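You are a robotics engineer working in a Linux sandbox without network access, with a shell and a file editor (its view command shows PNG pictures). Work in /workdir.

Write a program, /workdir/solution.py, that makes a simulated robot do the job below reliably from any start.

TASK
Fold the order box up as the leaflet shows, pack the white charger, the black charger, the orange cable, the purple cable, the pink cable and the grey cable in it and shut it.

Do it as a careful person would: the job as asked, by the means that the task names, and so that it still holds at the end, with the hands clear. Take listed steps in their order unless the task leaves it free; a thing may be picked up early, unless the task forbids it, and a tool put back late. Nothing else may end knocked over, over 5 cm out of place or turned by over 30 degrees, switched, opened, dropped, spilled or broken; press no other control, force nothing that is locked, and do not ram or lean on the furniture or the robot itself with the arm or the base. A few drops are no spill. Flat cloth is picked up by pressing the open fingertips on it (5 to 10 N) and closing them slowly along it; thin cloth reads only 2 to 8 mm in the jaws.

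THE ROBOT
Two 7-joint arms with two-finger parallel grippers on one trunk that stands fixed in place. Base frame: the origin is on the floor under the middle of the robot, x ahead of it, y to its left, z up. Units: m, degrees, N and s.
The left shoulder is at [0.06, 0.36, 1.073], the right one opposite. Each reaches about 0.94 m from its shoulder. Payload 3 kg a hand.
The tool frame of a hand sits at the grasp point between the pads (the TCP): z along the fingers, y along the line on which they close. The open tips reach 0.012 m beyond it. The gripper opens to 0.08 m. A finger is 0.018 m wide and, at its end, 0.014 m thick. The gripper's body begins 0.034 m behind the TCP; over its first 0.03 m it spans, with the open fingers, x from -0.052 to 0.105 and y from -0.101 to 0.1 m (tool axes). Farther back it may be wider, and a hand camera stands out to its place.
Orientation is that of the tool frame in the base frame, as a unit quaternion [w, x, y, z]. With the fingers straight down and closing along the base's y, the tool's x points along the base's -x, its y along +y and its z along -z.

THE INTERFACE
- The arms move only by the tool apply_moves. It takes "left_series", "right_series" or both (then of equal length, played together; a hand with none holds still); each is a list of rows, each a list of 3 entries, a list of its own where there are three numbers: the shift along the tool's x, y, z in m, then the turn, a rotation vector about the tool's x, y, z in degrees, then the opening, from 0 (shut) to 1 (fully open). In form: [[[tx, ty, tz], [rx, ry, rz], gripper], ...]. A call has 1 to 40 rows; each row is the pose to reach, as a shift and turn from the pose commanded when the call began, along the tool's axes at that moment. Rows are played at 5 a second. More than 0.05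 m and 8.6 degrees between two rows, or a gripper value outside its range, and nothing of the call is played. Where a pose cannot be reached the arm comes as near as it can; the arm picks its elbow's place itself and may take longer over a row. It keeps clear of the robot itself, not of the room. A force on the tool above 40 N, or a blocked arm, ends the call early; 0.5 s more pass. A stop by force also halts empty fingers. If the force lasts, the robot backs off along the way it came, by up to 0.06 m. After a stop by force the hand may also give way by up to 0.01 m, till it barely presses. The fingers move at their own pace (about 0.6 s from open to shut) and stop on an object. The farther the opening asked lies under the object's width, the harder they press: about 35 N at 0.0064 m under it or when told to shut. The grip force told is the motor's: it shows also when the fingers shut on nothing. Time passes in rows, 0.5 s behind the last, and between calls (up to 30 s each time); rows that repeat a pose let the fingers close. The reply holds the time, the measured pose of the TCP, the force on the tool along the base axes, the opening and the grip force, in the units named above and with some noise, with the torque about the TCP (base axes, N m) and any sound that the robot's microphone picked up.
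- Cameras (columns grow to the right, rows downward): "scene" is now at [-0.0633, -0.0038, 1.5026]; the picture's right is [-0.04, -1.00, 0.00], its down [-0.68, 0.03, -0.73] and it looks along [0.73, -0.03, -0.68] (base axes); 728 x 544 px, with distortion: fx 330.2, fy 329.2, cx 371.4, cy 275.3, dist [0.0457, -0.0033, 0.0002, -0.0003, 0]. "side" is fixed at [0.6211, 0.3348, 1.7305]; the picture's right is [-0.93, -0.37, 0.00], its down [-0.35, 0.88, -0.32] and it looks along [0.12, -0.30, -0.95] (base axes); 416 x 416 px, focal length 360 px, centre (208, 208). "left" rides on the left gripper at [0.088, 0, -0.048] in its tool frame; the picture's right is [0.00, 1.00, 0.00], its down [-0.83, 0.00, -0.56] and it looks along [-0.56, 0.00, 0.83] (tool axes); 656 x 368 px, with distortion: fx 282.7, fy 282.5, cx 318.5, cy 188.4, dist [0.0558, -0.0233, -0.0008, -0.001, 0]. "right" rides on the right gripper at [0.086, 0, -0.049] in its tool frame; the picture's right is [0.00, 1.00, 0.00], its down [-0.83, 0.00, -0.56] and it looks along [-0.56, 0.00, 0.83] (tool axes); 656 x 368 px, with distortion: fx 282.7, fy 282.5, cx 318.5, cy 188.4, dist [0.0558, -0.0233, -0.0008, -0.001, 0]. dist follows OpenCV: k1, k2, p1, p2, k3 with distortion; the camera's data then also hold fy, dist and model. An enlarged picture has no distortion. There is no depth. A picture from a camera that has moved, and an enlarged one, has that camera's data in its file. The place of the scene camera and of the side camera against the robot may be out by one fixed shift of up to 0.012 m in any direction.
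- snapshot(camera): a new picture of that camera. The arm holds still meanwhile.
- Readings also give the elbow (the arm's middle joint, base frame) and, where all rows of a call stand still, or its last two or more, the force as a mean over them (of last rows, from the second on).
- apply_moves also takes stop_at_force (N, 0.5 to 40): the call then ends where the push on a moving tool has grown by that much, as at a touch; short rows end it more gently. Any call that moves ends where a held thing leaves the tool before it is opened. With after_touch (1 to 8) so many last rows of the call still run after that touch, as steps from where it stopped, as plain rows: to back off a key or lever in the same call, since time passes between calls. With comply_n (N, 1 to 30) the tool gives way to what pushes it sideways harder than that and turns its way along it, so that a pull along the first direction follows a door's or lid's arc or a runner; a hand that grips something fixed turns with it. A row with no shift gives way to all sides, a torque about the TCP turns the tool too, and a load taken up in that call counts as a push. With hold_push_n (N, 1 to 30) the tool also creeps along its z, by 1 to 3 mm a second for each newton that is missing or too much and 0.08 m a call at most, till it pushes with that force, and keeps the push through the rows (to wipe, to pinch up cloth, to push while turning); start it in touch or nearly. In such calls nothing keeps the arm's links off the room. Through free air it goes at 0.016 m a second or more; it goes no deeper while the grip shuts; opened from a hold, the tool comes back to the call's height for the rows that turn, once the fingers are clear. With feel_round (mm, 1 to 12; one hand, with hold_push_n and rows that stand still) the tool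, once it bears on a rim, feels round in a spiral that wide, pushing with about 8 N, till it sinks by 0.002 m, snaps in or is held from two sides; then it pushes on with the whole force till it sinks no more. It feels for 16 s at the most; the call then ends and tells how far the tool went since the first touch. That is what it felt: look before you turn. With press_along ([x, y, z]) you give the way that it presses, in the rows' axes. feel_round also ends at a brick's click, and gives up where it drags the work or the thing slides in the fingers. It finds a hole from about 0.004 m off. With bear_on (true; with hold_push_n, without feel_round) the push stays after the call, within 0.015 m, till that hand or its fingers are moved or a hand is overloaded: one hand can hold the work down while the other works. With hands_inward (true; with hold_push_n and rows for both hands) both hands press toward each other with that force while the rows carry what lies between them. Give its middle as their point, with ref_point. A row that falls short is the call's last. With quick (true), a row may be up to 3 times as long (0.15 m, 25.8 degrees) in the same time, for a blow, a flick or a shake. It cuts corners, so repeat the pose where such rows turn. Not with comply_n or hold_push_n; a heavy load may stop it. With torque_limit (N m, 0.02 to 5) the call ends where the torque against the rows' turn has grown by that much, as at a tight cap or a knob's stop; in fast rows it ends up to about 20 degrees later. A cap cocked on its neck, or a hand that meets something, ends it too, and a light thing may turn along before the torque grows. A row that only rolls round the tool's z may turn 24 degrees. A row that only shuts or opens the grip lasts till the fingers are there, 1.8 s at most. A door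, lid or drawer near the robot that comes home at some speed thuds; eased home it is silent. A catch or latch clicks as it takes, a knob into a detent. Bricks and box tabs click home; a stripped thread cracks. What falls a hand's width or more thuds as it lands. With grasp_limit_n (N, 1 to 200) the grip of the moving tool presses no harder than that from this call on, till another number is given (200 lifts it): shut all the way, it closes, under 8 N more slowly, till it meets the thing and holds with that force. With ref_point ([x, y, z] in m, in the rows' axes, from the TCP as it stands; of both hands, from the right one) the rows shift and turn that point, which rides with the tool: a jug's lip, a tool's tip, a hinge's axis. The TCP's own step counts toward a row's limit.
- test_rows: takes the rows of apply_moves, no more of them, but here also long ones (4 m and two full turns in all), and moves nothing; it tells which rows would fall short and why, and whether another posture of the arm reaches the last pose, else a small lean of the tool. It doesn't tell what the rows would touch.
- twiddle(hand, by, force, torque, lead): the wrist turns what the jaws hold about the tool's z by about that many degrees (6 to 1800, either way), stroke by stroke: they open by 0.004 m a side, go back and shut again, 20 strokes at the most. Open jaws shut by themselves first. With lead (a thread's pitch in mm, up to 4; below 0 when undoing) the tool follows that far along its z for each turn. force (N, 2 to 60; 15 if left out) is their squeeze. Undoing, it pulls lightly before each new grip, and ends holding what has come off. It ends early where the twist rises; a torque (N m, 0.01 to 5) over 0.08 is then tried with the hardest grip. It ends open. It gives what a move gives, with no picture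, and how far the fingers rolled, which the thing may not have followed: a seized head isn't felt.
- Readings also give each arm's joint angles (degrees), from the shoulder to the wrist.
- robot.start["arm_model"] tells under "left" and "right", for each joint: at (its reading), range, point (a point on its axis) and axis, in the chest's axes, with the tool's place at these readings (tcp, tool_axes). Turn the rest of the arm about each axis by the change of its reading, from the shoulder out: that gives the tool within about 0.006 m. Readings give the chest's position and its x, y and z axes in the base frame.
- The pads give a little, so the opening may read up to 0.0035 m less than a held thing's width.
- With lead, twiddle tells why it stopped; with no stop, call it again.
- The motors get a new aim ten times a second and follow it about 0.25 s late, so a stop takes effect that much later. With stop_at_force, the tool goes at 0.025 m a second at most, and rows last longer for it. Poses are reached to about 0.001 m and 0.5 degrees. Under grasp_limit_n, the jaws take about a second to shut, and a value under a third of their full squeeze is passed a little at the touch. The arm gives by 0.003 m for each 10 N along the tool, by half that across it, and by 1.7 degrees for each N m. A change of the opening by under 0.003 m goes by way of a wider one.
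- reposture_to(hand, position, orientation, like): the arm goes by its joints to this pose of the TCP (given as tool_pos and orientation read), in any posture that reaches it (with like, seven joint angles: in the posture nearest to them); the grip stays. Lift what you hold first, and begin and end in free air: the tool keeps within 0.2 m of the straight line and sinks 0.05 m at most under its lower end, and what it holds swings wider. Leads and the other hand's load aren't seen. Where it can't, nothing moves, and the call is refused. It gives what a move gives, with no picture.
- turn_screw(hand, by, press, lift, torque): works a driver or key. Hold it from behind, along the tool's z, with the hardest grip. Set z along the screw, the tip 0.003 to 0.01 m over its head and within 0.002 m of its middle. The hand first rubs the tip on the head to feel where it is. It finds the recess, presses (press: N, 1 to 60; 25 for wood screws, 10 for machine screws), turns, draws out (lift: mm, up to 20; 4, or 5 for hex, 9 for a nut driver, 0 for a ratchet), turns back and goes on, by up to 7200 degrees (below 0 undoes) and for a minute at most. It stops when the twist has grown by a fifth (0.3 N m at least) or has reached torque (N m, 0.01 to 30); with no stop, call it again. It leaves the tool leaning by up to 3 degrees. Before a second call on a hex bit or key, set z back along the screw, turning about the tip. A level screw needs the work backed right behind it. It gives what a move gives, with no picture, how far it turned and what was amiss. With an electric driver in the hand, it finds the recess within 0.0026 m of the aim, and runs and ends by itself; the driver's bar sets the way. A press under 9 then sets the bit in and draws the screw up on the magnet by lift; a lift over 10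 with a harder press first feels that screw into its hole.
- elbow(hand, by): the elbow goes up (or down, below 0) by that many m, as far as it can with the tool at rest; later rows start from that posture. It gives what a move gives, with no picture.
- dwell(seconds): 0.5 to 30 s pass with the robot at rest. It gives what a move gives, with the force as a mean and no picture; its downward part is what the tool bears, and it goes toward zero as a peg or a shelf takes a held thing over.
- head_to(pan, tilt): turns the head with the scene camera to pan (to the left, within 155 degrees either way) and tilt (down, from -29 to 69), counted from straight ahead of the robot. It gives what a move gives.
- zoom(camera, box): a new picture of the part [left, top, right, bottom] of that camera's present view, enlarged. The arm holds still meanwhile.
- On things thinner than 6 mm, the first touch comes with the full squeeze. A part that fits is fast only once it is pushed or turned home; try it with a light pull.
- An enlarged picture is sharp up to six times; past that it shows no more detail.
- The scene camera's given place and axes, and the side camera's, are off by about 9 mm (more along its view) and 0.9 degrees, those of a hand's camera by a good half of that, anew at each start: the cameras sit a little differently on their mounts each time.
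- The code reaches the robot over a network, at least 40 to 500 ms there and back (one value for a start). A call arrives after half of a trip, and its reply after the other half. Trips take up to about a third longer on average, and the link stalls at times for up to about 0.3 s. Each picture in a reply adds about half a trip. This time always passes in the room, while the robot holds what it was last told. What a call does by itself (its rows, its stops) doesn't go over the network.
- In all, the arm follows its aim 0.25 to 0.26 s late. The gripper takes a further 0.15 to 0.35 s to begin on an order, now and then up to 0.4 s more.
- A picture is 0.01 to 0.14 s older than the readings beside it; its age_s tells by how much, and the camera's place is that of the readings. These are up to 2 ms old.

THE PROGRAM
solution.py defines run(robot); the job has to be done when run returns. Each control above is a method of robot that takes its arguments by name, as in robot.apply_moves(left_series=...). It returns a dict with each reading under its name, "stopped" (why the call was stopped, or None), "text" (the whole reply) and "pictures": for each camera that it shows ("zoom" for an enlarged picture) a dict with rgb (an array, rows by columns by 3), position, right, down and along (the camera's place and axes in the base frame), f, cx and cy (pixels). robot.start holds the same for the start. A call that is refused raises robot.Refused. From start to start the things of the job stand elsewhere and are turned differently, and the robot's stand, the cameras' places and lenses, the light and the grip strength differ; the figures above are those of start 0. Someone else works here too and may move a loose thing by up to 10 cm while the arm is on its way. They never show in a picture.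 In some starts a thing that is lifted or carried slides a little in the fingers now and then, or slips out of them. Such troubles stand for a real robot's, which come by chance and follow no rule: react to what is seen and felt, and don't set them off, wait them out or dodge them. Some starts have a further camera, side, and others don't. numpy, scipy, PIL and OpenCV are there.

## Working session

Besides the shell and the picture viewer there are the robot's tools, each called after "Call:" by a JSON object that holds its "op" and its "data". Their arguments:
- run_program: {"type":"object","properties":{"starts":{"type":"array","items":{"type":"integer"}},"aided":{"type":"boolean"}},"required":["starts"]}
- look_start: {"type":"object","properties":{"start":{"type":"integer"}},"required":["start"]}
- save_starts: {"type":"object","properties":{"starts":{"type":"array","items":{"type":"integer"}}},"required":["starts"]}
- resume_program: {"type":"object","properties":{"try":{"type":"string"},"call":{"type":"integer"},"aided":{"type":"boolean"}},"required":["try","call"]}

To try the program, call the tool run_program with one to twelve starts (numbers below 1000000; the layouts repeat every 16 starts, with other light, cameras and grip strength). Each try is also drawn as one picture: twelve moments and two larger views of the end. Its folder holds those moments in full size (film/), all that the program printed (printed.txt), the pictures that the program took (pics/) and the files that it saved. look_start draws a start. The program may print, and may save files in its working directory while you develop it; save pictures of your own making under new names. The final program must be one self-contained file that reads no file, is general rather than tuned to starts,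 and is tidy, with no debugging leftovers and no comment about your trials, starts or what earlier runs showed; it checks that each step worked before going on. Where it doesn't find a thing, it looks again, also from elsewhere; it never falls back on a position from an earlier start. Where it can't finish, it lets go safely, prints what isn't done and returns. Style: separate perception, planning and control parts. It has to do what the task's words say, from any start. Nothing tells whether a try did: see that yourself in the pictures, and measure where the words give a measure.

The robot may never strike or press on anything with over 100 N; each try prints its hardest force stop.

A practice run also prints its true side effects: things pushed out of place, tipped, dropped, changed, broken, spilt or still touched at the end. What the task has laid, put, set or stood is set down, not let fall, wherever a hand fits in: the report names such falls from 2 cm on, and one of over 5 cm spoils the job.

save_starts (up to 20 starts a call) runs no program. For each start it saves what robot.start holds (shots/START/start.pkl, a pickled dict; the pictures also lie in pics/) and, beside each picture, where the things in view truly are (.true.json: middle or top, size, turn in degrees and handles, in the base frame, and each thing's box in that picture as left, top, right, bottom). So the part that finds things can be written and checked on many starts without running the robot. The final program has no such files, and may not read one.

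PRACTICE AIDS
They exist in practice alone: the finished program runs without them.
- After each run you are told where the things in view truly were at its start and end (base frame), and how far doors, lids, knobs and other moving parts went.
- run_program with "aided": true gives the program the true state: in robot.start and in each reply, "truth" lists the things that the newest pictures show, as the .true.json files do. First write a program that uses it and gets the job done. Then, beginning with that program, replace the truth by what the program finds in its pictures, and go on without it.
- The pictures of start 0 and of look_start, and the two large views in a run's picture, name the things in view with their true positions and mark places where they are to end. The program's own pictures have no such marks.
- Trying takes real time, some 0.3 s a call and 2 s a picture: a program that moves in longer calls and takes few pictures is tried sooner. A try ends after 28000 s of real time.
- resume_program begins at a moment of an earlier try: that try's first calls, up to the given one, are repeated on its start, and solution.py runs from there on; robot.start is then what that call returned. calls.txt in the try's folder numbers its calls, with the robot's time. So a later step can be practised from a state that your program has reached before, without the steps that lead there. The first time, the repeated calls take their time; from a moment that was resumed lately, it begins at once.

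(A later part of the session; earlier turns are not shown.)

```bash
cd /workdir; cat src/d_control.py src/e_job.py
```

```text
# ======================================================================================
# Control
# ======================================================================================

class Stopped(Failed):
    """A move ended before its last row."""


class Slipped(Stopped):
    """What was carried has left the fingers."""


class Arms:
    """Plays absolute way points on the robot and keeps track of what it was told."""

    ROWS_A_CALL = 40

    def __init__(self, robot):
        self.robot = robot
        self.reply = robot.start
        self.told = {hand: self.pose(hand) for hand in HANDS}
        self.heard = []

    def pose(self, hand):
        w, x, y, z = self.reply[hand + "_orientation"]
        return Pose(np.array(self.reply[hand + "_tool_pos"]) * 1000,
                    Rotation.from_quat([x, y, z, w]).as_matrix(), self.gap(hand))

    def gap(self, hand):
        return float(np.clip(self.reply[hand + "_finger_gap"] * 1000, 0, FULL_GAP))

    def force(self, hand):
        return np.array(self.reply.get(hand + "_mean force", self.reply[hand + "_force"]))

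    def joints(self, hand):
        return np.array(self.reply[hand + "_joint angles"])

    def call(self, control, **arguments):
        reply = getattr(self.robot, control)(**arguments)
        if "left_tool_pos" in reply:
            self.reply = reply
        self.heard += [line for line in reply["text"].split("\n") if line.startswith("heard")]
        return reply

    def reposture(self, hand, pose, like):
        x, y, z, w = Rotation.from_matrix(pose.R).as_quat()
        try:
            reply = self.call("reposture_to", hand=hand, position=(pose.p / 1000).tolist(),
                              orientation=[float(v) for v in (w, x, y, z)],
                              like=[float(v) for v in like])
        except self.robot.Refused as refusal:
            raise Stopped(str(refusal)) from refusal
        if reply["stopped"]:
            self._adopt_measured(HANDS)
            raise Stopped(reply["stopped"])
        self.told[hand] = pose._replace(gap=self.told[hand].gap)

    def move(self, step=40.0, swing=8.0, settle=0, carrying=False, **arguments):
        """Moves through the way points given as `left` and `right`.

        A row is at most `step` mm and `swing` degrees long, and `settle` rows stand
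        still at the end. The robot also stops where card springs out from between the
        fingers; unless something is being carried, the move then goes on.
        """
        paths = {hand: list(arguments.pop(hand)) for hand in HANDS if hand in arguments}
        if not paths:
            return
        rows = self._rows(paths, step, swing)
        rows += [rows[-1]] * settle
        aims = dict(self.told)
        restarts = 0
        while rows:
            part = rows[:self.ROWS_A_CALL]
            series = {hand + "_series": [self._relative(hand, row[hand]) for row in part]
                      for hand in part[0]}
            reply = self.call("apply_moves", **series, **arguments)
            self.told.update(part[-1])
            if reply["stopped"]:
                self._adopt_measured(HANDS)
                row = re.search(r"row (\d+).*left the tool", reply["stopped"])
                restarts += 1
                if carrying and row:
                    raise Slipped(reply["stopped"])
                if not row or restarts > 8:
                    raise Stopped(reply["stopped"])
                rest = rows[min(int(row.group(1)), len(rows)) - 1:]
                rows = self._rows({hand: [r.get(hand, aims[hand]) for r in rest]
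                                   for hand in HANDS}, 1.5 * step, 8.4)
            elif "out of reach" in reply["text"]:
                self._adopt_measured(part[0])
                raise Stopped("a pose is out of reach")
            else:
                rows = rows[len(part):]

    def grip(self, settle=3, **arguments):
        """Sets the opening of the hands given as `left` and `right`."""
        for hand in HANDS:
            if hand in arguments:
                arguments[hand] = [self.told[hand]._replace(gap=arguments[hand])]
        self.move(settle=settle, **arguments)

    def _rows(self, paths, step, swing):
        step = min(step, 48.0)
        count = max(len(path) for path in paths.values())
        now = {hand: self.told[hand] for hand in paths}
        rows = []
        for i in range(count):
            goal = {hand: path[min(i, len(path) - 1)] for hand, path in paths.items()}
            pieces = int(np.ceil(max(
                max(np.linalg.norm(goal[hand].p - now[hand].p) / step,
                    np.linalg.norm(turn_vector(now[hand].R.T @ goal[hand].R)) / swing, 0.5)
                for hand in paths)))
            rows += [{hand: between(now[hand], goal[hand], (k + 1) / pieces) for hand in paths}
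                     for k in range(pieces)]
            now = goal
        return rows

    def _relative(self, hand, pose):
        told = self.told[hand]
        return [(told.R.T @ (pose.p - told.p) / 1000).tolist(),
                turn_vector(told.R.T @ pose.R).tolist(),
                float(np.clip(pose.gap / FULL_GAP, 0, 1))]

    def _adopt_measured(self, hands):
        for hand in hands:
            self.told[hand] = self.pose(hand)._replace(gap=self.told[hand].gap)


class Workplace:
    """What is known of the things on the table, and the moves that all steps share."""

    PARKED = (-15, -33, -27, 150, -16, 61, -30)
    GOODS_AREA = (540, 1000), (-560, 220)
    WORK_AREA = (470, 1080), (-560, 620)

    def __init__(self, robot):
        self.arms = Arms(robot)
        self.eyes = Eyes(self.arms.call)
        self.box = Box(Frame(700, 100, self.eyes.height), {})
        self.items = {}
        self.table = None

    @property
    def top(self):
        return Frame(0, 0, self.eyes.height)

    def travel(self, level=90.0, **goals):
        self.arms.move(settle=1, **{
            hand: route(hand, self.arms.told[hand], goal, self.eyes.height + level)
            for hand, goal in goals.items()})

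    def park(self, *hands):
        for hand in hands:
            pose = self.arms.told[hand]
            if pose.R[2, 2] > -0.6:
                back = shifted(pose, -40 * pose.R[:, 2])
                self.arms.move(**{hand: [back, shifted(back, Z * max(
                    self.eyes.height + 250 - back.p[2], 0))]})
                self.arms.reposture(hand, parked(self.top, hand), self.PARKED)
        self.travel(level=200, **{hand: parked(self.top, hand) for hand in hands})

    def feel(self, hand, pose, force=8.0):
        """Moves to the pose or to the first touch. Tells how far from the pose that was."""
        try:
            self.arms.move(step=4, settle=1, carrying=True, stop_at_force=force, **{hand: [pose]})
        except Slipped:
            raise
        except Stopped:
            return float(np.linalg.norm(self.arms.pose(hand).p - pose.p))
        return 0.0

    def see_box(self, cameras=HANDS, hinges=(), reach=14.0):
        """Measures the box's place and the named hinges."""
        views = [self.eyes.zoom_box(self.box) if camera == "scene" else self.eyes.snap(camera)
                 for camera in cameras]
        box, share = fit_box(views, self.box, reach=reach)
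        if hinges:
            for name in hinges:
                box = scan_fold(views, box, name, range(0, 121, 8))
            box, share = fit_box(views, box, hinges, reach=10)
        if share < 0.45:
            raise Failed("the box is not as it should be")
        self.box = box
        return views

    def find_box(self):
        view = self.eyes.zoom_table(*self.WORK_AREA)
        box = search_box(view, self.box, self.box.frame.yaw + np.arange(-72, 73, 4))
        self.box, share = fit_box([view], box, height=self.table is None, reach=16)
        if share < 0.35:
            raise Failed("the box is not to be seen")
        return view

    def find_goods(self, names):
        view = self.eyes.zoom_table(*self.GOODS_AREA)
        found = find_items(view, names, self.eyes.height, *self.GOODS_AREA)
        self.items = {name: item for name, (item, _) in found.items()}
        return view

    def things_beside(self, name):
        return as_things(item for item in self.items.values() if item.name != name)

    def survey(self):
        """Finds everything, and measures the table and the cameras against the flat blank."""
        self.park(*HANDS)
        scene = self.find_box()
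        first, views = self.box.frame, []
        for hand, side in SIDE.items():
            for yaw, y in ((-10, 150), (50, 60), (110, 40)):
                spot = first.to_base([0, side * y, 0])
                self.travel(**{hand: looking(self.top, hand, spot, -side * yaw, 190, 60, 750)})
                views.append(self.eyes.snap(hand))
            if hand == "left":
                self.measure_table()
            self.park(hand)
        for view in views:
            self.eyes.balance(view)
        box, _ = fit_box(views, Box(Frame(*first.xy, self.eyes.height, first.yaw), {}), reach=40)
        for reach in (18, 10):
            box, share = fit_box(views, box, cameras=HANDS, reach=reach)
        if share < 0.75:
            raise Failed("the blank could not be measured")
        self.box = box
        scene.mount_at(scene.mount + np.r_[scene.axes @ (box.frame.origin - first.origin), 0, 0, 0])
        self.eyes.adopt(views + [scene])
        close = self.eyes.zoom_box(box)
        fit_box([scene, close], box, cameras=("scene",), place=False, reach=10)
        self.eyes.adopt([scene])
        view = self.find_goods(GOODS)
        self.table = Table([scene, view], box, self.items.values())

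    def measure_table(self):
        frame = self.box.frame
        spot = looking(self.top, "left", frame.to_base([0, 40, 0]), -45, 0, 0, 740)._replace(gap=0)
        spot = shifted(spot, Z * (frame.origin[2] - self.eyes.height))
        self.travel(left=shifted(spot, 55 * Z))
        if not self.feel("left", shifted(spot, -90 * Z), force=4):
            raise Failed("the table was not felt")
        self.arms.move(left=[shifted(self.arms.told["left"], -3 * Z)], settle=2)
        self.eyes.height = self.arms.pose("left").p[2] - TIP - CARD


class Packer:
    """Moves the chargers and the cables."""

    def __init__(self, place):
        self.place, self.arms, self.eyes = place, place.arms, place.eyes
        self.packed = {}

    def grasp_for(self, name, upright=False):
        place = self.place
        return plan_grasp(place.items[name], place.table,
                          place.things_beside(name) + footprint(place.box), upright)

    def pick(self, name, upright=False):
        """Looks at the item from near by, and lifts it."""
        place, looked = self.place, None
        for _ in range(4):
            grasp = self.grasp_for(name, upright)
            if grasp is None:
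                raise Failed(f"the {name} cannot be grasped")
            hand, xy = grasp.hand, place.items[name].xy
            if looked and looked[0] == hand and np.linalg.norm(xy - looked[1]) < 20:
                break
            place.park(*(other for other in HANDS if other != hand
                         and not np.allclose(self.arms.told[other].p, parked(place.top, other).p, atol=30)))
            place.travel(**{hand: looking_at_item(place.top, grasp)})
            found = find_items(self.eyes.snap(hand), [name], self.eyes.height,
                               xy[0] + [-40, 40], xy[1] + [-40, 40])
            if name not in found:
                raise Failed(f"the {name} is not where it was")
            place.items[name], looked = found[name][0], (hand, xy)
        above, here = shifted(grasp.pose, CARRY * Z), self.arms.told[hand]
        turned = above._replace(p=here.p)
        self.arms.move(**{hand: route(hand, here, turned, 0) + [shifted(above, 30 * Z), above]})
        if place.feel(hand, grasp.pose) > 5:
            raise Failed(f"the fingers met something above the {name}")
        self.arms.grip(**{hand: 0})
        self.arms.move(carrying=True, step=12, **{hand: [above._replace(gap=0)]})
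        if abs(self.arms.gap(hand) - grasp.width) > (4 if upright else grasp.width - 12):
            self.set_down(hand, grasp.pose)
            raise Failed(f"the {name} is not held well")
        return grasp

    def set_down(self, hand, pose):
        """Lowers what is held till it stands, lets go of it and draws the fingers out."""
        early = self.place.feel(hand, shifted(pose._replace(gap=0), -Z), force=5)
        self.arms.grip(**{hand: max(pose.gap, self.arms.gap(hand) + 5)})
        here = self.arms.told[hand]
        self.arms.move(step=15, **{hand: [shifted(here, -70 * here.R[:, 2])]})
        return early

    def put_aside(self, name, taken):
        place = self.place
        grasp = self.pick(name)
        goal = plan_spot(grasp, place.table, place.things_beside(name) + taken) or grasp.item
        pose = carried(grasp, goal)
        self.arms.move(carrying=True, step=25, settle=1,
                       **{grasp.hand: [shifted(pose._replace(gap=0), CARRY * Z)]})
        self.set_down(grasp.hand, pose)
        place.items[name] = goal

    def make_room(self, goal):
        """Moves the goods out of the way of the box, to where they are easy to take."""
        place = self.place
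        for _ in range(2 * len(GOODS)):
            taken = swept(place.box, goal)
            stray = [item for item in place.items.values()
                     if item.outline()[:, 1].max() > STORE_Y
                     or min(apart(item.outline(), outline) for outline, _ in taken) < 8
                     or not self.grasp_for(item.name, upright=True)]
            stray.sort(key=lambda item: np.linalg.norm(item.xy - SHOULDERS["right"][:2]))
            name = next((item.name for item in stray if self.grasp_for(item.name)), None)
            if name is None:
                return
            self.put_aside(name, taken)

    def pack(self, name):
        place = self.place
        x, y = SLOTS[name]
        if abs(x) < 10:
            frame = place.box.frame
            y = np.mean([frame.from_base([*item.xy, 0])[1] for item in self.packed.values()
                         if SLOTS[item.name][1] == y])
            place.travel(level=75, right=frame.down(x, y, 45, -90))
            place.feel("right", frame.down(x, y, 9, -90))
            self.arms.move(right=spreading(frame, x, y))
        grasp = self.pick(name, upright=True)
        frame = place.box.frame
        item, pose = packed(frame, grasp)
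        x, y, _ = frame.from_base(pose.p)
        self.arms.move(carrying=True, step=25, settle=1, right=route(
            "right", self.arms.told["right"], frame.down(-190, y, GRASP_Z + CARRY, -90), 0))
        shut = pose._replace(gap=0)
        self.arms.move(carrying=True, step=25, right=[
            frame.down(-140, y, 72, -90)] + [shifted(shut, -62 * shut.R[:, 2])] * 2)
        self.set_down("right", pose)
        self.packed[name] = item
        del place.items[name]
        self.arms.move(settle=1, right=[frame.down(0, -35, 130, -90, FULL_GAP)])
        place.see_box(["right"])


class Folder:
    """Folds the box."""

    SIDES = [("side", sx) for sx in SIGNS]
    WINGS = [("wing", sx) for sx in SIGNS]

    def __init__(self, place):
        self.place, self.arms = place, place.arms

    @property
    def frame(self):
        return self.place.box.frame

    def expect(self, folds):
        self.place.box = self.place.box.folded(folds)

    def slide_blank(self):
        """Slides the blank to where both hands reach all of it."""
        place, arms, goal = self.place, self.arms, folding_place(self.place.table)
        for _ in range(4):
            if self.frame.near(goal, 12, 4):
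                return
            place.travel(**at_ends(self.frame, 110, 8))
            place.see_box()
            start = self.frame
            arms.move(step=25, **together([at_ends(start, 12, 8)]))
            arms.move(step=4, settle=2, **together(
                [at_ends(start, OVER_TABLE, out) for out in (8, 8, 2, 0, -2)]))
            arms.move(step=10, swing=2.5, settle=1, **together(
                [at_ends(start.blend(goal, share), OVER_TABLE, -2)
                 for share in np.linspace(0, 1, 9)]))
            arms.move(step=3, **together([at_ends(goal, 1, 4), at_ends(goal, 8, 8)]))
            arms.move(step=25, settle=1, **together([at_ends(goal, 110, 8)]))
            place.box = place.box._replace(frame=goal)
            place.see_box(reach=30)
        raise Failed("the blank does not slide to its place")

    def raise_sides(self):
        place, arms = self.place, self.arms
        for hand, holder in (("right", "left"), ("left", "right")):
            frame, hinge = self.frame, ("side", SIDE[hand])
            path = raise_side(frame, hand, place.box.folds.get(hinge, 0.0))
            place.travel(level=70, **{hand: path[0], holder: on_base(frame, holder, 70)})
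            arms.move(step=20, **{hand: path[1:2], holder: [on_base(frame, holder, 12)]})
            arms.move(step=4, settle=1, **{holder: [on_base(frame, holder, -9)]})
            arms.move(step=9, **{hand: path[2:11]})
            arms.move(step=9, **{hand: path[11:]})
            arms.move(step=4, **{holder: [on_base(frame, holder, 8)]})
            self.expect({hinge: 76, **{("ear", SIDE[hand], sy): -6 for sy in SIGNS}})
        self.look_from_ends(self.SIDES)
        self.require(self.SIDES, 55, "the sides do not stand")

    def look_from_ends(self, hinges=()):
        self.place.travel(level=80, **{hand: pressing(self.frame, hand, 100) for hand in HANDS})
        return self.place.see_box(hinges=hinges, reach=25)

    def require(self, hinges, least, trouble):
        if min(self.place.box.folds.get(name, 0.0) for name in hinges) < least:
            raise Failed(trouble)

    def fold_ears(self):
        place, arms = self.place, self.arms
        for sy, holder, hand in ((-1, "left", "right"), (1, "right", "left")):
            arms.move(step=25, **{holder: [pressing(self.frame, holder, 12)]})
            arms.move(step=4, settle=1, **{holder: [pressing(self.frame, holder, -2.5)]})
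            for sx in SIGNS:
                path = fold_ear(self.frame, sx, sy)
                arms.move(settle=1, **{hand: path[:1]})
                arms.move(step=9, swing=8.4, **{hand: path[1:]})
                self.expect({("ear", sx, sy): 92})
            arms.move(step=4, **{holder: [pressing(self.frame, holder, 8)]})
            self.look_from_ends(self.SIDES + [("ear", sx, sy) for sx in SIGNS])

    def fold_front(self):
        place, arms = self.place, self.arms
        frame = self.frame
        arms.move(left=bridge(frame)[:2], right=[behind_front(frame, -197, 70, -5),
                                                 behind_front(frame, -197, 12, -5)])
        arms.move(step=3, settle=2, left=bridge(frame)[2:],
                  right=[behind_front(frame, -196, ON_TABLE, -5)])
        self.expect(both("side", 88))
        arms.move(**{"right": crease_rim(frame)})
        arms.move(step=12, settle=1, right=[behind_front(frame, -150, 75, 25), behind_front(frame, -195, 70, 0, 30)])
        self.expect({"rim": 30, "inner": 3})
        place.eyes.snap("right")
        arms.move(step=20, settle=1, right=[behind_front(frame, -195, 12, 0, 30)])
        arms.move(step=6, right=roll_front(frame))
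        arms.move(left=[bridge(frame)[0], frame.down(0, 130, 70, -90, FULL_GAP, about_x=-25)])
        arms.move(step=4, settle=2, right=[astride_front(frame, -67, -89, 27),
                                           astride_front(frame, -65, -89, 18)])
        arms.move(step=4, settle=5, right=[frame.down(0, -82, 18)])
        arms.grip(right=0, settle=4, grasp_limit_n=9)
        for z in (10, 6, 2, -2, -5):
            arms.move(step=4, settle=2, right=[frame.down(0, -82, z)])
        arms.grip(right=24, grasp_limit_n=200)
        arms.move(step=10, right=[frame.down(0, -83, 18, gap=24), frame.down(0, -83, 80, gap=24)])
        self.expect({"front": 90, "rim": 80, "inner": 100, **both("side", 89)})
        place.see_box()

    def turn_tray(self):
        place, arms, goal = self.place, self.arms, packing_place(self.place.table)
        place.park("left")
        place.travel(level=75, right=holding_front(self.frame, 30, 75))
        start = self.frame
        arms.move(step=12, settle=1, right=[holding_front(start, 30)])
        arms.grip(right=0)
        arms.move(step=15, swing=4, settle=2, right=[holding_front(start.blend(goal, share), 0, 23)
                                                     for share in np.linspace(0.1, 1, 10)])
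        place.box = place.box._replace(frame=goal)
        place.see_box(["scene"])

    def crease_lid(self):
        place, arms, frame = self.place, self.arms, self.frame
        ready = at_flap(frame, 0, 0, 0, 50, 50)
        arms.reposture("left", shifted(ready, 150 * Z), (-30, 40, 20, 145, 91, 76, -100))
        arms.move(step=25, settle=1, left=[ready, at_flap(frame, 0, 0, 0, 50)])
        arms.grip(left=0)
        arms.move(left=crease_back_and_flap(frame, 0))
        arms.move(left=[at_flap(frame, 48, 1, 63, 24)] * 4 + [at_flap(frame, 48, 1, 63, 24, 110)])
        arms.grip(right=30)
        arms.move(right=[holding_front(frame, 30, 90), frame.down(-200, -20, 200, gap=60)])
        self.expect({"back": 27, "lid": 4, "flap": 59})
        place.see_box(["scene"], ["back"])

    def crease_wings(self):
        place, arms, box = self.place, self.arms, self.place.box
        arms.reposture("right", shifted(at_wing(box, "right", 0, 60, 100), 100 * Z),
                       (-4, 31, 8, 139, 92, 85, -32))
        arms.move(left=[arms.told["left"]._replace(p=box.frame.to_base([230, 230, 180])),
                        at_wing(box, "left", 0, 60, 60)], right=[at_wing(box, "right", 0, 60, 60)], settle=1)
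        place.see_box([*HANDS, "scene"], ["back"])
        box = place.box
        arms.move(step=25, settle=1, **{hand: [at_wing(box, hand, 0, 60)] for hand in HANDS})
        arms.grip(left=0, right=0, settle=4)
        for hand in HANDS:
            path = [(a, 0) for a in [*range(7, 106, 7), 105, 105, *range(98, 55, -7)]]
            path += [(56, 24)] * 4 + [(56, 24, 50), (30, 24, 60), (0, 0, 60)]
            arms.move(step=30, **{hand: [at_wing(box, hand, *at) for at in path]})
        self.expect(both("wing", 52))
        place.park(*HANDS)
        place.see_box(["scene"], ["back"] + self.WINGS)

    def swing_lid(self):
        place, arms = self.place, self.arms
        place.park(*HANDS)
        place.see_box(["scene"], ["back"])
        back, lid = (place.box.folds[name] for name in ("back", "lid"))
        ready = clamping(self.frame, [(back, lid, 200, 0, 22)])
        for hand, like in (("left", (-50, 35, 35, 135, 48, 80, -100)),
                           ("right", (0, 33, 19, 154, 126, 85, -120))):
            arms.reposture(hand, shifted(ready[hand][0], 100 * Z), like)
        arms.move(settle=1, **ready)
        place.see_box([*HANDS, "scene"], ["back", "lid"] + self.WINGS)
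        back, lid = (place.box.folds[name] for name in ("back", "lid"))
        frame = self.frame
        arms.move(step=25, **clamping(frame, [(back, lid, 125, 0, 14)]))
        arms.move(step=5, settle=3, **clamping(frame, [
            (back, lid, 103, 0, 14), (back, lid, 88, 0, 22), (back, lid, 84, 0, 22)]))
        arms.move(step=12, settle=3, **swing_lid(place.box))
        arms.move(step=10, **clamping(frame, [(90, 68, x, -40, 22) for x in (95, 120)]))
        arms.move(settle=1, **{
            hand: [Pose(frame.to_base([200 * side, 0, 250]), arms.told[hand].R, gap)]
            for (hand, side), gap in zip(SIDE.items(), (FULL_GAP, 0))})
        place.box = Box(frame.moved(0, -39), place.box.folds).folded(
            {"back": 90, "lid": 67, **both("wing", 87)})
        place.see_box([*HANDS, "scene"], ["lid"])

    def tuck_flap(self):
        place, arms, frame = self.place, self.arms, self.frame
        arms.reposture("left", on_top(frame, 23, 10, 170), (-15, 16, 43, 125, -36, 22, -54))
        arms.move(settle=1, left=[on_top(frame, 23, 40, 80)],
                  right=[shifted(against_flap(frame, 24, 35, 30), -90 * frame.R[:, 0])])
        place.see_box([*HANDS], ["lid"])
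        frame = self.frame
        arms.move(step=25, left=[on_top(frame, 23, 6, 40), on_top(frame, 23, 6, 10)],
                  right=[against_flap(frame, 24, 35, 30), against_flap(frame, 24, 35, 10)])
        arms.move(step=4, settle=2, left=[on_top(frame, 21, 1)])
        arms.move(step=4, settle=2, right=[against_flap(frame, 24 - a / 25, a) for a in range(35, 101, 5)])
        place.eyes.snap("right")
        for slope in (18, 15, 12):
            arms.move(step=3, settle=2, left=[on_top(frame, slope, 0, -6)],
                      right=[against_flap(frame, slope, 100, -1)])
        arms.move(settle=1, step=12, right=[against_flap(frame, 12, 90, 25)])
        arms.move(settle=1, right=[shifted(against_flap(frame, 24, 35, 30), -90 * frame.R[:, 0])])
        place.eyes.snap("right")
        for z in (3, -3, -8):
            arms.move(step=4, settle=2, left=[on_top(frame, 0, -1, z)])
        arms.move(step=25, left=[on_top(frame, 0, 5, 10), on_top(frame, 0, 30, 100)])
        self.expect({"lid": 90, "flap": 90})
        place.see_box(hinges=["lid"])
        place.park(*HANDS)
        place.see_box(["scene"], hinges=["lid"])


class Job:
    """Takes the steps in their order."""

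    def __init__(self, robot):
        self.place = place = Workplace(robot)
        self.packer, self.folder = packer, folder = Packer(place), Folder(place)
        self.steps = [
            ("find the things", place.survey),
            ("make room", lambda: packer.make_room(folding_place(place.table))),
            ("lay out the blank", folder.slide_blank),
            ("raise the sides", folder.raise_sides),
            ("fold in the ears", folder.fold_ears),
            ("fold the front wall", folder.fold_front),
            ("turn the box", folder.turn_tray),
            ("crease the back wall and the flap", folder.crease_lid),
            ("crease the lid's wings", folder.crease_wings),
            *[(f"pack the {name}", partial(packer.pack, name)) for name in GOODS],
            ("swing the lid over", folder.swing_lid),
            ("tuck in the flap", folder.tuck_flap)]

    def attempt(self, title, step):
        step()
        return True

    def run(self):
        while self.steps and self.attempt(*self.steps[0]):
            del self.steps[0]


def run(robot):
    Job(robot).run()
```

```bash
cd /workdir; cat src/b2_perception.py src/b3_items.py src/b4_eyes.py
```

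```text
# ======================================================================================
# Perception: pictures
# ======================================================================================

class View:
    """A picture with its camera. `mount` is the camera's error: a shift and a turn."""

    def __init__(self, camera, picture, mount):
        self.camera = camera
        self.picture = picture
        self.rgb = np.asarray(picture["rgb"], np.float32)
        self.mount_at(mount)

    def mount_at(self, mount):
        axes = np.array([self.picture[k] for k in ("right", "down", "along")], float)
        self.mount = np.array(mount, float)
        self.position = np.array(self.picture["position"]) * 1000 + self.mount[:3] @ axes
        self.axes = Rotation.from_rotvec(np.radians(self.mount[3:])).as_matrix() @ axes

    def project(self, points):
        seen = (np.asarray(points) - self.position) @ self.axes.T
        x, y = (np.clip(seen[..., i] / np.maximum(seen[..., 2], 1.0), -8, 8) for i in (0, 1))
        k1, k2, p1, p2, k3 = self.picture.get("dist", np.zeros(5))
        r = np.minimum(x * x + y * y, 2.2)
        radial = 1 + r * (k1 + r * (k2 + r * k3))
        u = x * radial + 2 * p1 * x * y + p2 * (r + 2 * x * x)
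        v = y * radial + 2 * p2 * x * y + p1 * (r + 2 * y * y)
        f = self.picture["f"]
        return np.stack([f * u + self.picture["cx"] - 0.5,
                         self.picture.get("fy", f) * v + self.picture["cy"] - 0.5], axis=-1)

    def slant(self, xy, level):
        """How far a point there seems to shift on that level for each mm of its height."""
        return (xy - self.position[:2]) / (self.position[2] - level)

    def shows(self, pixels, border=2):
        rows, columns = self.rgb.shape[:2]
        if self.camera in HANDS:
            rows = 0.72 * rows    # the fingers fill the rest
        u, v = pixels[..., 0], pixels[..., 1]
        return (u > border) & (u < columns - 1 - border) & (v > border) & (v < rows - border)

    def read(self, image, pixels):
        pixels = pixels.astype(np.float32)
        return cv2.remap(image, pixels[..., 0], pixels[..., 1], cv2.INTER_LINEAR,
                         borderMode=cv2.BORDER_REPLICATE)

    def grey(self, height):
        """The colour of the table in this picture."""
        smooth = cv2.blur(self.rgb, (3, 3))
        pixels = self.project(Plan((560, 1000), (-420, 520), 5.0).points(height))
        colours = self.read(smooth, pixels)[self.shows(pixels)]
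        if len(colours) < 400:
            colours = smooth[::4, ::4].reshape(-1, 3)
        colours = colours[colours[:, 1] >= 0.7 * np.percentile(colours[:, 1], 80)] + 1
        colours = colours[colours[:, 2] >= np.percentile(colours[:, 2], 88)]
        return np.median(colours, axis=0)

    def balance(self, grey):
        """Takes the colour cast out, and marks what is card."""
        self.colour = self.rgb / grey.astype(np.float32)
        self.tan = self.colour[..., 0] - self.colour[..., 2]
        red, green, blue = cv2.split(cv2.GaussianBlur(self.colour, (0, 0), 1.0))
        warmth = (red - blue) / (red + 0.02)
        yellow = (green - blue) / np.maximum(red - blue, 0.02)
        self.card = ((warmth > 0.22) & (warmth < 0.66) & (red - blue > 0.085)
                     & (yellow > 0.3) & (yellow < 0.85)).astype(np.float32)


class Plan:
    """A grid over a part of the table. Its rows run along y and its columns along x."""

    def __init__(self, x_range, y_range, cell):
        self.corner = np.array([x_range[0], y_range[0]], float)
        self.cell = cell
        self.xy = np.stack(np.meshgrid(np.arange(*x_range, cell), np.arange(*y_range, cell)), -1)

    def points(self, height):
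        return np.dstack([self.xy, np.full(self.xy.shape[:2], height)])

    def of(self, view, image, height, unseen=0.0):
        """The image as it would look from above if all of it lay at that height."""
        pixels = view.project(self.points(height))
        flat = view.read(image, pixels)
        flat[~view.shows(pixels)] = unseen
        return flat

    def mask(self, outlines):
        return fill([(o - self.corner) / self.cell for o in outlines], self.xy.shape[:2])


def fill(outlines, shape):
    mask = np.zeros(shape, np.uint8)
    for outline in outlines:
        hull = cv2.convexHull(np.round(np.asarray(outline) * 8).astype(np.int32))
        cv2.fillConvexPoly(mask, hull, 1, shift=3)
    return mask


def disc(radius):
    size = 2 * int(round(radius)) + 1
    return cv2.getStructuringElement(cv2.MORPH_ELLIPSE, (size, size))


def shadow(view, points, height):
    """Where the rays from the camera through the points meet a level plane."""
    rays = points - view.position
    return (view.position + rays * (height - view.position[2]) / rays[:, 2:])[:, :2]


# ======================================================================================
# Perception: the box
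# ======================================================================================

def faces(view, box):
    """For each panel its placement and the level of the face that the camera sees."""
    for name, (R, t) in box.placements().items():
        if name is not None:
            yield name, R, t, CARD if (view.position - t) @ R[:, 2] > CARD / 2 else 0.0


def raised(points, level):
    return np.c_[points, np.full(len(points), level)]


def face_outlines(view, box):
    return [raised(PANELS[name].outline, level) @ R.T + t for name, R, t, level in faces(view, box)]


def meets_box(view, box, points):
    """Tells which rays from the camera through the points meet a panel."""
    met = np.zeros(len(points), bool)
    for name, R, t, level in faces(view, box):
        eye, rays = (view.position - t) @ R, (points - view.position) @ R
        spots = eye[:2] + rays[:, :2] * (level - eye[2]) / (rays[:, 2:] + 1e-9)
        outline = PANELS[name].outline
        inside = np.ones(len(points), bool)
        for a, b in zip(outline, np.roll(outline, -1, axis=0)):
            inside &= (spots - a) @ unit([b[1] - a[1], a[0] - b[0]]) < 1.6
        met |= inside
    return met


class Rim:
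    """Points on the box's outline in one view, matched to the edges in the picture."""

    def __init__(self, view, box, reach):
        self.view = view
        names, flat, along, out = [], [], [], []
        for index, (name, R, t, level) in enumerate(faces(view, box)):
            outline = raised(PANELS[name].outline, level)
            if abs(unit(R @ outline.mean(0) + t - view.position) @ R[:, 2]) < 0.15:
                continue
            for a, b in zip(outline, np.roll(outline, -1, axis=0)):
                for s in np.arange(3.0, np.linalg.norm(b - a) - 2.5, 5.0):
                    names.append(index)
                    flat.append(a + unit(b - a) * s)
                along += [R @ unit(b - a)] * (len(flat) - len(along))
                out += [R @ np.cross(unit(b - a), Z)] * (len(flat) - len(out))
        self.panel, self.flat = np.array(names), np.array(flat)
        points = self.points(box)
        side = np.cross(along, points - view.position)
        side *= (np.sign(np.sum(side * out, 1)) / np.linalg.norm(side, axis=1))[:, None]
        pixels = view.project(points)
        self.across = view.project(points + side) - pixels    # pixels for each mm
        self._keep(view.shows(pixels, 5) & ~meets_box(view, box, points + 2.5 * side)
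                   & ~meets_box(view, box, points + 7 * side))
        self.expected = len(self.flat)
        self.edge = view.project(self.points(box))
        if self.expected:
            self._match(reach)

    def points(self, box):
        placed = box.placements()
        R, t = (np.array([placed[name][i] for name in PANELS])[self.panel] for i in (0, 1))
        return np.einsum("nij,nj->ni", R, self.flat) + t

    def misses(self, box):
        """How far each point lies from its edge, in mm."""
        offset = self.view.project(self.points(box)) - self.edge
        return np.sum(offset * self.across, 1) / np.sum(self.across ** 2, 1)

    def _keep(self, chosen):
        self.panel, self.flat = self.panel[chosen], self.flat[chosen]
        self.across = self.across[chosen]

    def _match(self, reach):
        view, rows = self.view, np.arange(self.expected)
        scale = np.linalg.norm(self.across, axis=1, keepdims=True)
        span = np.clip(reach * scale, 2.5, 45.0)
        steps = np.arange(-2 * int(span.max()) - 10, 2 * int(span.max()) + 11) / 2
        pixels = self.edge[:, None] + steps[:, None] * (self.across / scale)[:, None]
        tan = view.read(cv2.GaussianBlur(view.tan, (0, 0), 0.9), pixels)
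        inner, outer = np.roll(tan, 6, 1), np.roll(tan, -7, 1)
        drop = (np.roll(tan, 2, 1) - np.roll(tan, -2, 1))
        fits = ((np.roll(view.read(view.card, pixels), 6, 1) > 0.5) & (outer < 0.5 * inner)
                & (abs(steps) <= span) & view.shows(pixels)
                & (drop >= np.roll(drop, 1, 1)) & (drop > np.roll(drop, -1, 1)))
        best = np.argmax(np.where(fits, drop * (1 - 0.4 * abs(steps) / span), -1), 1)
        before, at, after = (drop[rows, best + k] for k in (-1, 0, 1))
        fine = 0.25 * (before - after) / np.minimum(before - 2 * at + after, -1e-6)
        found = fits[rows, best]
        self.edge = (self.edge + (steps[best] + fine)[:, None] * self.across / scale)[found]
        self._keep(found)


def fit_box(views, box, hinges=(), cameras=(), place=True, height=False, reach=12.0):
    """Fits the box's outline to the pictures.

    Free are the box's place, the height of the table, the named hinges and the mounts
    of the named cameras. Gives the box and the share of its outline that was found.
    """
    spread = np.array([30.0 * place] * 2 + [30.0 * height, 10.0 * place] + [15.0] * len(hinges)
                      + [12.0, 12.0, 12.0, 1.0, 1.0, 1.0] * len(cameras))
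    free = np.flatnonzero(spread)
    start, mounts = box, [view.mount for view in views]

    def apply(values):
        for view, mount in zip(views, mounts):
            if view.camera in cameras:
                first = 4 + len(hinges) + 6 * cameras.index(view.camera)
                view.mount_at(mount + values[first:first + 6])
        frame = Frame(*(start.frame.origin + values[:3]), start.frame.yaw + values[3])
        return Box(frame, start.folds).folded(
            {name: start.folds.get(name, 0.0) + v for name, v in zip(hinges, values[4:])})

    def misses(values):
        moved = apply(values)
        return np.concatenate([rim.misses(moved) for rim in rims])

    values = np.zeros(len(spread))
    for span in np.r_[reach, np.geomspace(reach, 3.0, 4)]:
        box = apply(values)
        rims = [Rim(view, box, span) for view in views]
        miss = misses(values)
        if len(miss) < 15:
            return box, 0.0
        slopes = np.stack([(misses(values + 0.05 * np.eye(len(values))[i]) - miss) / 0.05
                           for i in free], axis=1)
        prior, change = np.diag(2.0 / spread[free] ** 2), np.zeros(len(free))
        for tolerance in np.geomspace(span, max(span / 6, 0.8), 8):
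            weighted = slopes.T / (1 + ((miss + slopes @ change) / tolerance) ** 2) ** 2
            change = -np.linalg.solve(weighted @ slopes + prior,
                                      weighted @ miss + prior @ values[free])
        values[free] += change
    found = np.sum(abs(misses(values)) < 2.0) / sum(rim.expected for rim in rims)
    return apply(values), float(found)


def search_box(view, box, yaws):
    """Looks for the box, folded as it is, all over the table."""
    height = box.frame.origin[2]
    plan, patch = Plan((330, 1000), (-520, 760), 5.0), Plan((-380, 385), (-380, 385), 5.0)
    evidence = plan.of(view, view.card - 0.4, height)
    allowed = (abs(plan.xy[..., 0] - 700) < 200) & (abs(plan.xy[..., 1] - 100) < 400)
    best, found = -np.inf, box
    for yaw in yaws:
        turned = box._replace(frame=Frame(*box.frame.origin, yaw))
        shape = patch.mask([shadow(view, outline, height) - box.frame.xy
                            for outline in face_outlines(view, turned)])
        kernel = 2.0 * shape - cv2.dilate(shape, disc(3))
        score = np.where(allowed, cv2.filter2D(evidence, -1, kernel,
                                               borderType=cv2.BORDER_CONSTANT), -np.inf)
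        if score.max() > best:
            best, at = score.max(), np.unravel_index(score.argmax(), score.shape)
            found = box._replace(frame=Frame(*plan.xy[at], height, yaw))
    return found


def scan_fold(views, box, name, angles):
    """The box with that hinge at the angle at which it best covers the card in the pictures.

    Among angles that look alike, the one nearest to the present angle is taken.
    """
    angles = sorted(angles, key=lambda angle: abs(angle - box.folds.get(name, 0.0)))
    boxes = [box] + [box.folded({name: float(angle)}) for angle in angles]
    scores = np.zeros(len(boxes))
    for view in views:
        rows, columns = view.card.shape
        evidence = (view.card - 0.5) * view.shows(np.dstack(np.meshgrid(range(columns), range(rows))))
        area = (np.linalg.norm(view.position - box.frame.origin) / view.picture["f"]) ** 2
        for i, option in enumerate(boxes):
            shape = fill([view.project(o) for o in face_outlines(view, option)], view.card.shape)
            scores[i] += area * evidence[shape > 0].sum()
    return boxes[int(np.argmax(scores > scores.max() - 300))]


# ======================================================================================
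# Perception: the goods and the table
# ======================================================================================

# Lightness, redness and blueness against the table, for the sides and for the top.
LOOKS = {"white charger": [(-0.3, 0.0, 0.0), (0.35, 0.0, 0.05)],
         "black charger": [(-1.0, 0.0, 0.0), (-0.9, 0.0, 0.05)],
         "orange cable": [(-0.85, 0.85, -1.0), (-0.45, 0.85, -1.0)],
         "purple cable": [(-0.9, 0.55, 0.95), (-0.55, 0.6, 1.0)],
         "pink cable": [(-0.55, 0.75, 0.4), (-0.15, 0.75, 0.4)],
         "grey cable": [(-0.9, 0.0, 0.05), (-0.65, 0.0, 0.05)],
         "band": [(-0.3, 0.05, -0.1), (0.4, 0.0, 0.0)]}
BLUR, SURROUND, PATCH = 1.2, 8.0, 56.0
ALIKE = 0.6


def tones(colour):
    red, green, blue = cv2.split(np.log(np.clip(colour, 0, 1.5) + 0.06))
    return cv2.merge([(red + green + blue) / 3, 1.8 * (red - green), 1.8 * (blue - green)])


def details(image, cell):
    """Leaves out both the grain and the soft shadows."""
    return (cv2.GaussianBlur(image, (0, 0), BLUR / cell)
            - cv2.GaussianBlur(image, (0, 0), SURROUND / cell))


def paint(item, slant, cell, looks=LOOKS):
    """The item in a plan view in which each mm of height shifts a point by `slant`.

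    Gives its details and a weight for each cell; the plugs, which glint, count little.
    """
    half = cell * (PATCH // cell + 0.25)
    patch = Plan((-half, half + cell / 4), (-half, half + cell / 4), cell / 2)
    item, kind = item._replace(xy=np.zeros(2)), item.kind
    parts = [(item.name, kind.body, kind.height - 2)]
    if kind is CABLE:
        parts.append(("band", BAND, kind.height))
    image = np.zeros(patch.xy.shape[:2] + (3,), np.float32)
    for z in range(0, 24, 2):
        for name, outline, top in parts:
            if z <= top:
                spots = item.place(outline) + slant * (z - kind.height / 2) - patch.corner
                cv2.fillConvexPoly(image, np.round(spots / patch.cell * 8).astype(np.int32),
                                   looks[name][z == top], shift=3)
    body, lift = item.place(kind.body), slant * kind.height / 2
    weight = patch.mask([np.r_[body + lift, body - lift]])
    weight = cv2.dilate(weight, disc(6 / patch.cell)).astype(np.float32)
    if kind is CABLE:
        weight -= 0.9 * patch.mask([item.place(oval(15, 14, 4, (21 * s, 0))) + 0.6 * lift
                                    for s in SIGNS])
    image, weight = (cv2.resize(a, None, fx=0.5, fy=0.5, interpolation=cv2.INTER_AREA)
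                     for a in (image, weight))
    return details(image, cell), weight


def match_item(view, name, height, plan, yaws):
    """For each cell the best yaw of the item, and how alike it looks there (1 at most)."""
    level = height + GOODS[name].height / 2
    pixels = view.project(plan.points(level))
    zoom = np.linalg.norm(pixels[1:, 1:] - pixels[:-1, :-1], axis=-1).mean()
    colour = cv2.GaussianBlur(view.colour, (0, 0), float(np.clip(0.3 * zoom, 0.3, 2.0)))
    seen = details(tones(view.read(colour, pixels)), plan.cell)
    energy = np.sum(seen ** 2, axis=2)
    slant = view.slant(plan.xy.mean((0, 1)), level)
    scores = []
    for yaw in yaws:
        pattern, weight = paint(Item(name, None, yaw), slant, plan.cell)
        common = sum(cv2.filter2D(a, -1, b * weight)
                     for a, b in zip(cv2.split(seen), cv2.split(pattern)))
        scores.append(2 * common / (cv2.filter2D(energy, -1, weight)
                                    + np.sum(pattern ** 2 * weight[..., None])))
    return (np.asarray(yaws, float)[np.argmax(scores, axis=0)],
            np.where(view.shows(pixels, 12), np.max(scores, axis=0), -1.0))


def peak(scores):
    return np.unravel_index(np.argmax(scores), scores.shape)


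def prong_contrast(view, item, height):
    """How clearly two thin lines, light or dark, show where the prongs should be."""
    level = height + item.kind.height / 2
    patch = Plan((22, 37), (-18, 18.1), 0.5)
    pixels = view.project(np.dstack([item.place(patch.xy), patch.points(level)[..., 2]]))
    light = tones(view.read(view.colour, pixels))[..., 0]
    lines = abs(cv2.GaussianBlur(light, (0, 0), 3.0, sigmaY=1.2)
                - cv2.GaussianBlur(light, (0, 0), 3.0, sigmaY=4.0))
    lift = view.slant(item.xy, level) @ turn(Z, item.yaw)[:2, :2] * item.kind.height / 2
    body = item.kind.body * 1.18
    clear = ((1.0 - patch.mask([np.r_[body, body + lift]]))
             * (1 - 0.75 * patch.mask([np.r_[body, body - lift]])))
    strips = [clear * patch.mask([prong]) for prong in item.kind.prongs]
    return sum(np.sum(lines * strip) / (strip.sum() + 25) for strip in strips)


def refine_item(view, item, height):
    """The item's exact place near the given one, and its likeness."""
    plan = Plan(item.xy[0] + [-64, 64], item.xy[1] + [-64, 64], 1.0)
    near = np.linalg.norm(plan.xy - item.xy, axis=-1) < 8
    options = []
    for quarter in (0, 90) if item.kind.prongs else (0,):
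        yaws, scores = match_item(view, item.name, height, plan,
                                  item.yaw + quarter + np.arange(-14, 15, 2))
        at = peak(np.where(near, scores, -1.0))
        for half in (0, 180):
            option = Item(item.name, plan.xy[at], wrap(yaws[at] + half))
            prongs = prong_contrast(view, option, height) if item.kind.prongs else 0.0
            options.append((scores[at] + prongs, option, float(scores[at])))
    return max(options, key=lambda option: option[0])[1:]


def find_items(view, names, height, x_range, y_range, barred=None):
    """Those of the named items that show within the ranges, each with its likeness."""
    plan = Plan(np.add(x_range, (-60, 60)), np.add(y_range, (-60, 60)), 2.0)
    free = np.zeros(plan.xy.shape[:2], bool)
    free[30:-30, 30:-30] = True
    if barred is not None:
        free &= ~barred(plan.xy)
    maps = {name: match_item(view, name, height, plan, range(0, 180, 15)) for name in names}
    found = {}
    while maps:
        name = max(maps, key=lambda n: np.max(maps[n][1], where=free, initial=-1.0))
        yaws, scores = maps.pop(name)
        at = peak(np.where(free, scores, -1.0))
        item, score = refine_item(view, Item(name, plan.xy[at], yaws[at]), height)
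        if score > ALIKE:
            found[name] = item, score
            free &= cv2.dilate(plan.mask([item.outline()]), disc(5)) == 0
    return found


class Table:
    """What else is on the table, and where its near edge runs."""

    def __init__(self, views, box, items):
        self.frame = Frame(0, 0, box.frame.origin[2])
        self.plan = plan = Plan((440, 1100), (-620, 520), 3.0)
        height = self.frame.origin[2]
        bare, other, dark = np.zeros((3,) + plan.xy.shape[:2], bool)
        for view in views:
            seen = tones(plan.of(view, cv2.GaussianBlur(view.colour, (0, 0), 0.8), height, 1.0))
            shown = view.shows(view.project(plan.points(height)), 8)
            known = [shadow(view, outline, height) for outline in face_outlines(view, box)]
            known += [np.r_[item.outline(), shadow(view, raised(item.outline(), height + 24), height)]
                      for item in items]
            shown &= cv2.dilate(plan.mask(known), disc(5)) == 0
            light = seen[..., 0]
            odd = ((light < -0.75) | (np.linalg.norm(seen[..., 1:], axis=2) > 0.3)
                   | (abs(light - cv2.GaussianBlur(light, (0, 0), 1.6)) > 0.075))
            other |= shown & odd
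            bare |= shown & ~odd
            dark |= shown & (light < -0.6)
        rows = dark[:, :60].any(axis=1) & bare[:, :70].any(axis=1)
        self.edge = plan.xy[0, 60, 0] - plan.cell * np.median(np.argmax(dark[rows, 59::-1], axis=1))
        _, labels, stats, _ = cv2.connectedComponentsWithStats(other.astype(np.uint8))
        other &= (stats[labels, cv2.CC_STAT_AREA] > 25) & (plan.xy[..., 0] > self.edge + 45)
        self.other = cv2.morphologyEx(other.astype(np.uint8), cv2.MORPH_CLOSE, disc(15))
        self.room = plan.cell * (cv2.distanceTransform(1 - self.other, cv2.DIST_L2, 5)
                                 - cv2.distanceTransform(self.other, cv2.DIST_L2, 5))

    def clearance(self, points):
        """How far the points are from the other things on the table."""
        cells = np.round((np.asarray(points)[..., :2] - self.plan.corner) / self.plan.cell)
        cells = np.clip(cells, 0, np.array(self.room.shape[::-1]) - 1).astype(int)
        return self.room[cells[..., 1], cells[..., 0]]


class Eyes:
    """Takes the pictures, and knows how the cameras sit and how high the table is."""

    def __init__(self, call):
        self.call = call
        self.mounts = {camera: np.zeros(6) for camera in (*HANDS, "scene")}
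        self.casts = {camera: [] for camera in self.mounts}
        self.height = 750.0    # a usual table, till it is measured
        call("head_to", pan=0, tilt=45)
        self.wide = self.snap("scene")

    def snap(self, camera):
        return self._view(camera, self.call("snapshot", camera=camera)["pictures"][camera])

    def zoom(self, points):
        """An enlarged picture of the scene camera that shows all of the points."""
        self.wide.mount_at(self.mounts["scene"])
        pixels, size = self.wide.project(points), np.array(self.wide.rgb.shape[1::-1])
        half = size * min(np.max(np.ptp(pixels, axis=0) / size) / 2 + 0.01, 0.5)
        middle = np.clip((pixels.min(0) + pixels.max(0)) / 2, half, size - half)
        reply = self.call("zoom", camera="scene", box=np.r_[middle - half, middle + half].tolist())
        return self._view("scene", reply["pictures"]["zoom"])

    def zoom_table(self, x_range, y_range):
        return self.zoom([(x, y, self.height) for x in x_range for y in y_range])

    def zoom_box(self, box):
        return self.zoom(np.concatenate(face_outlines(self.wide, box)))

    def adopt(self, views):
        self.mounts.update({view.camera: view.mount for view in views})

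    def balance(self, view):
        view.balance(np.median(self.casts[view.camera], axis=0) * view.grey(self.height)[1])

    def _view(self, camera, picture):
        view = View(camera, picture, self.mounts[camera])
        if len(self.casts[camera]) < 5:
            grey = view.grey(self.height)
            self.casts[camera].append(grey / grey[1])
        self.balance(view)
        return view
```

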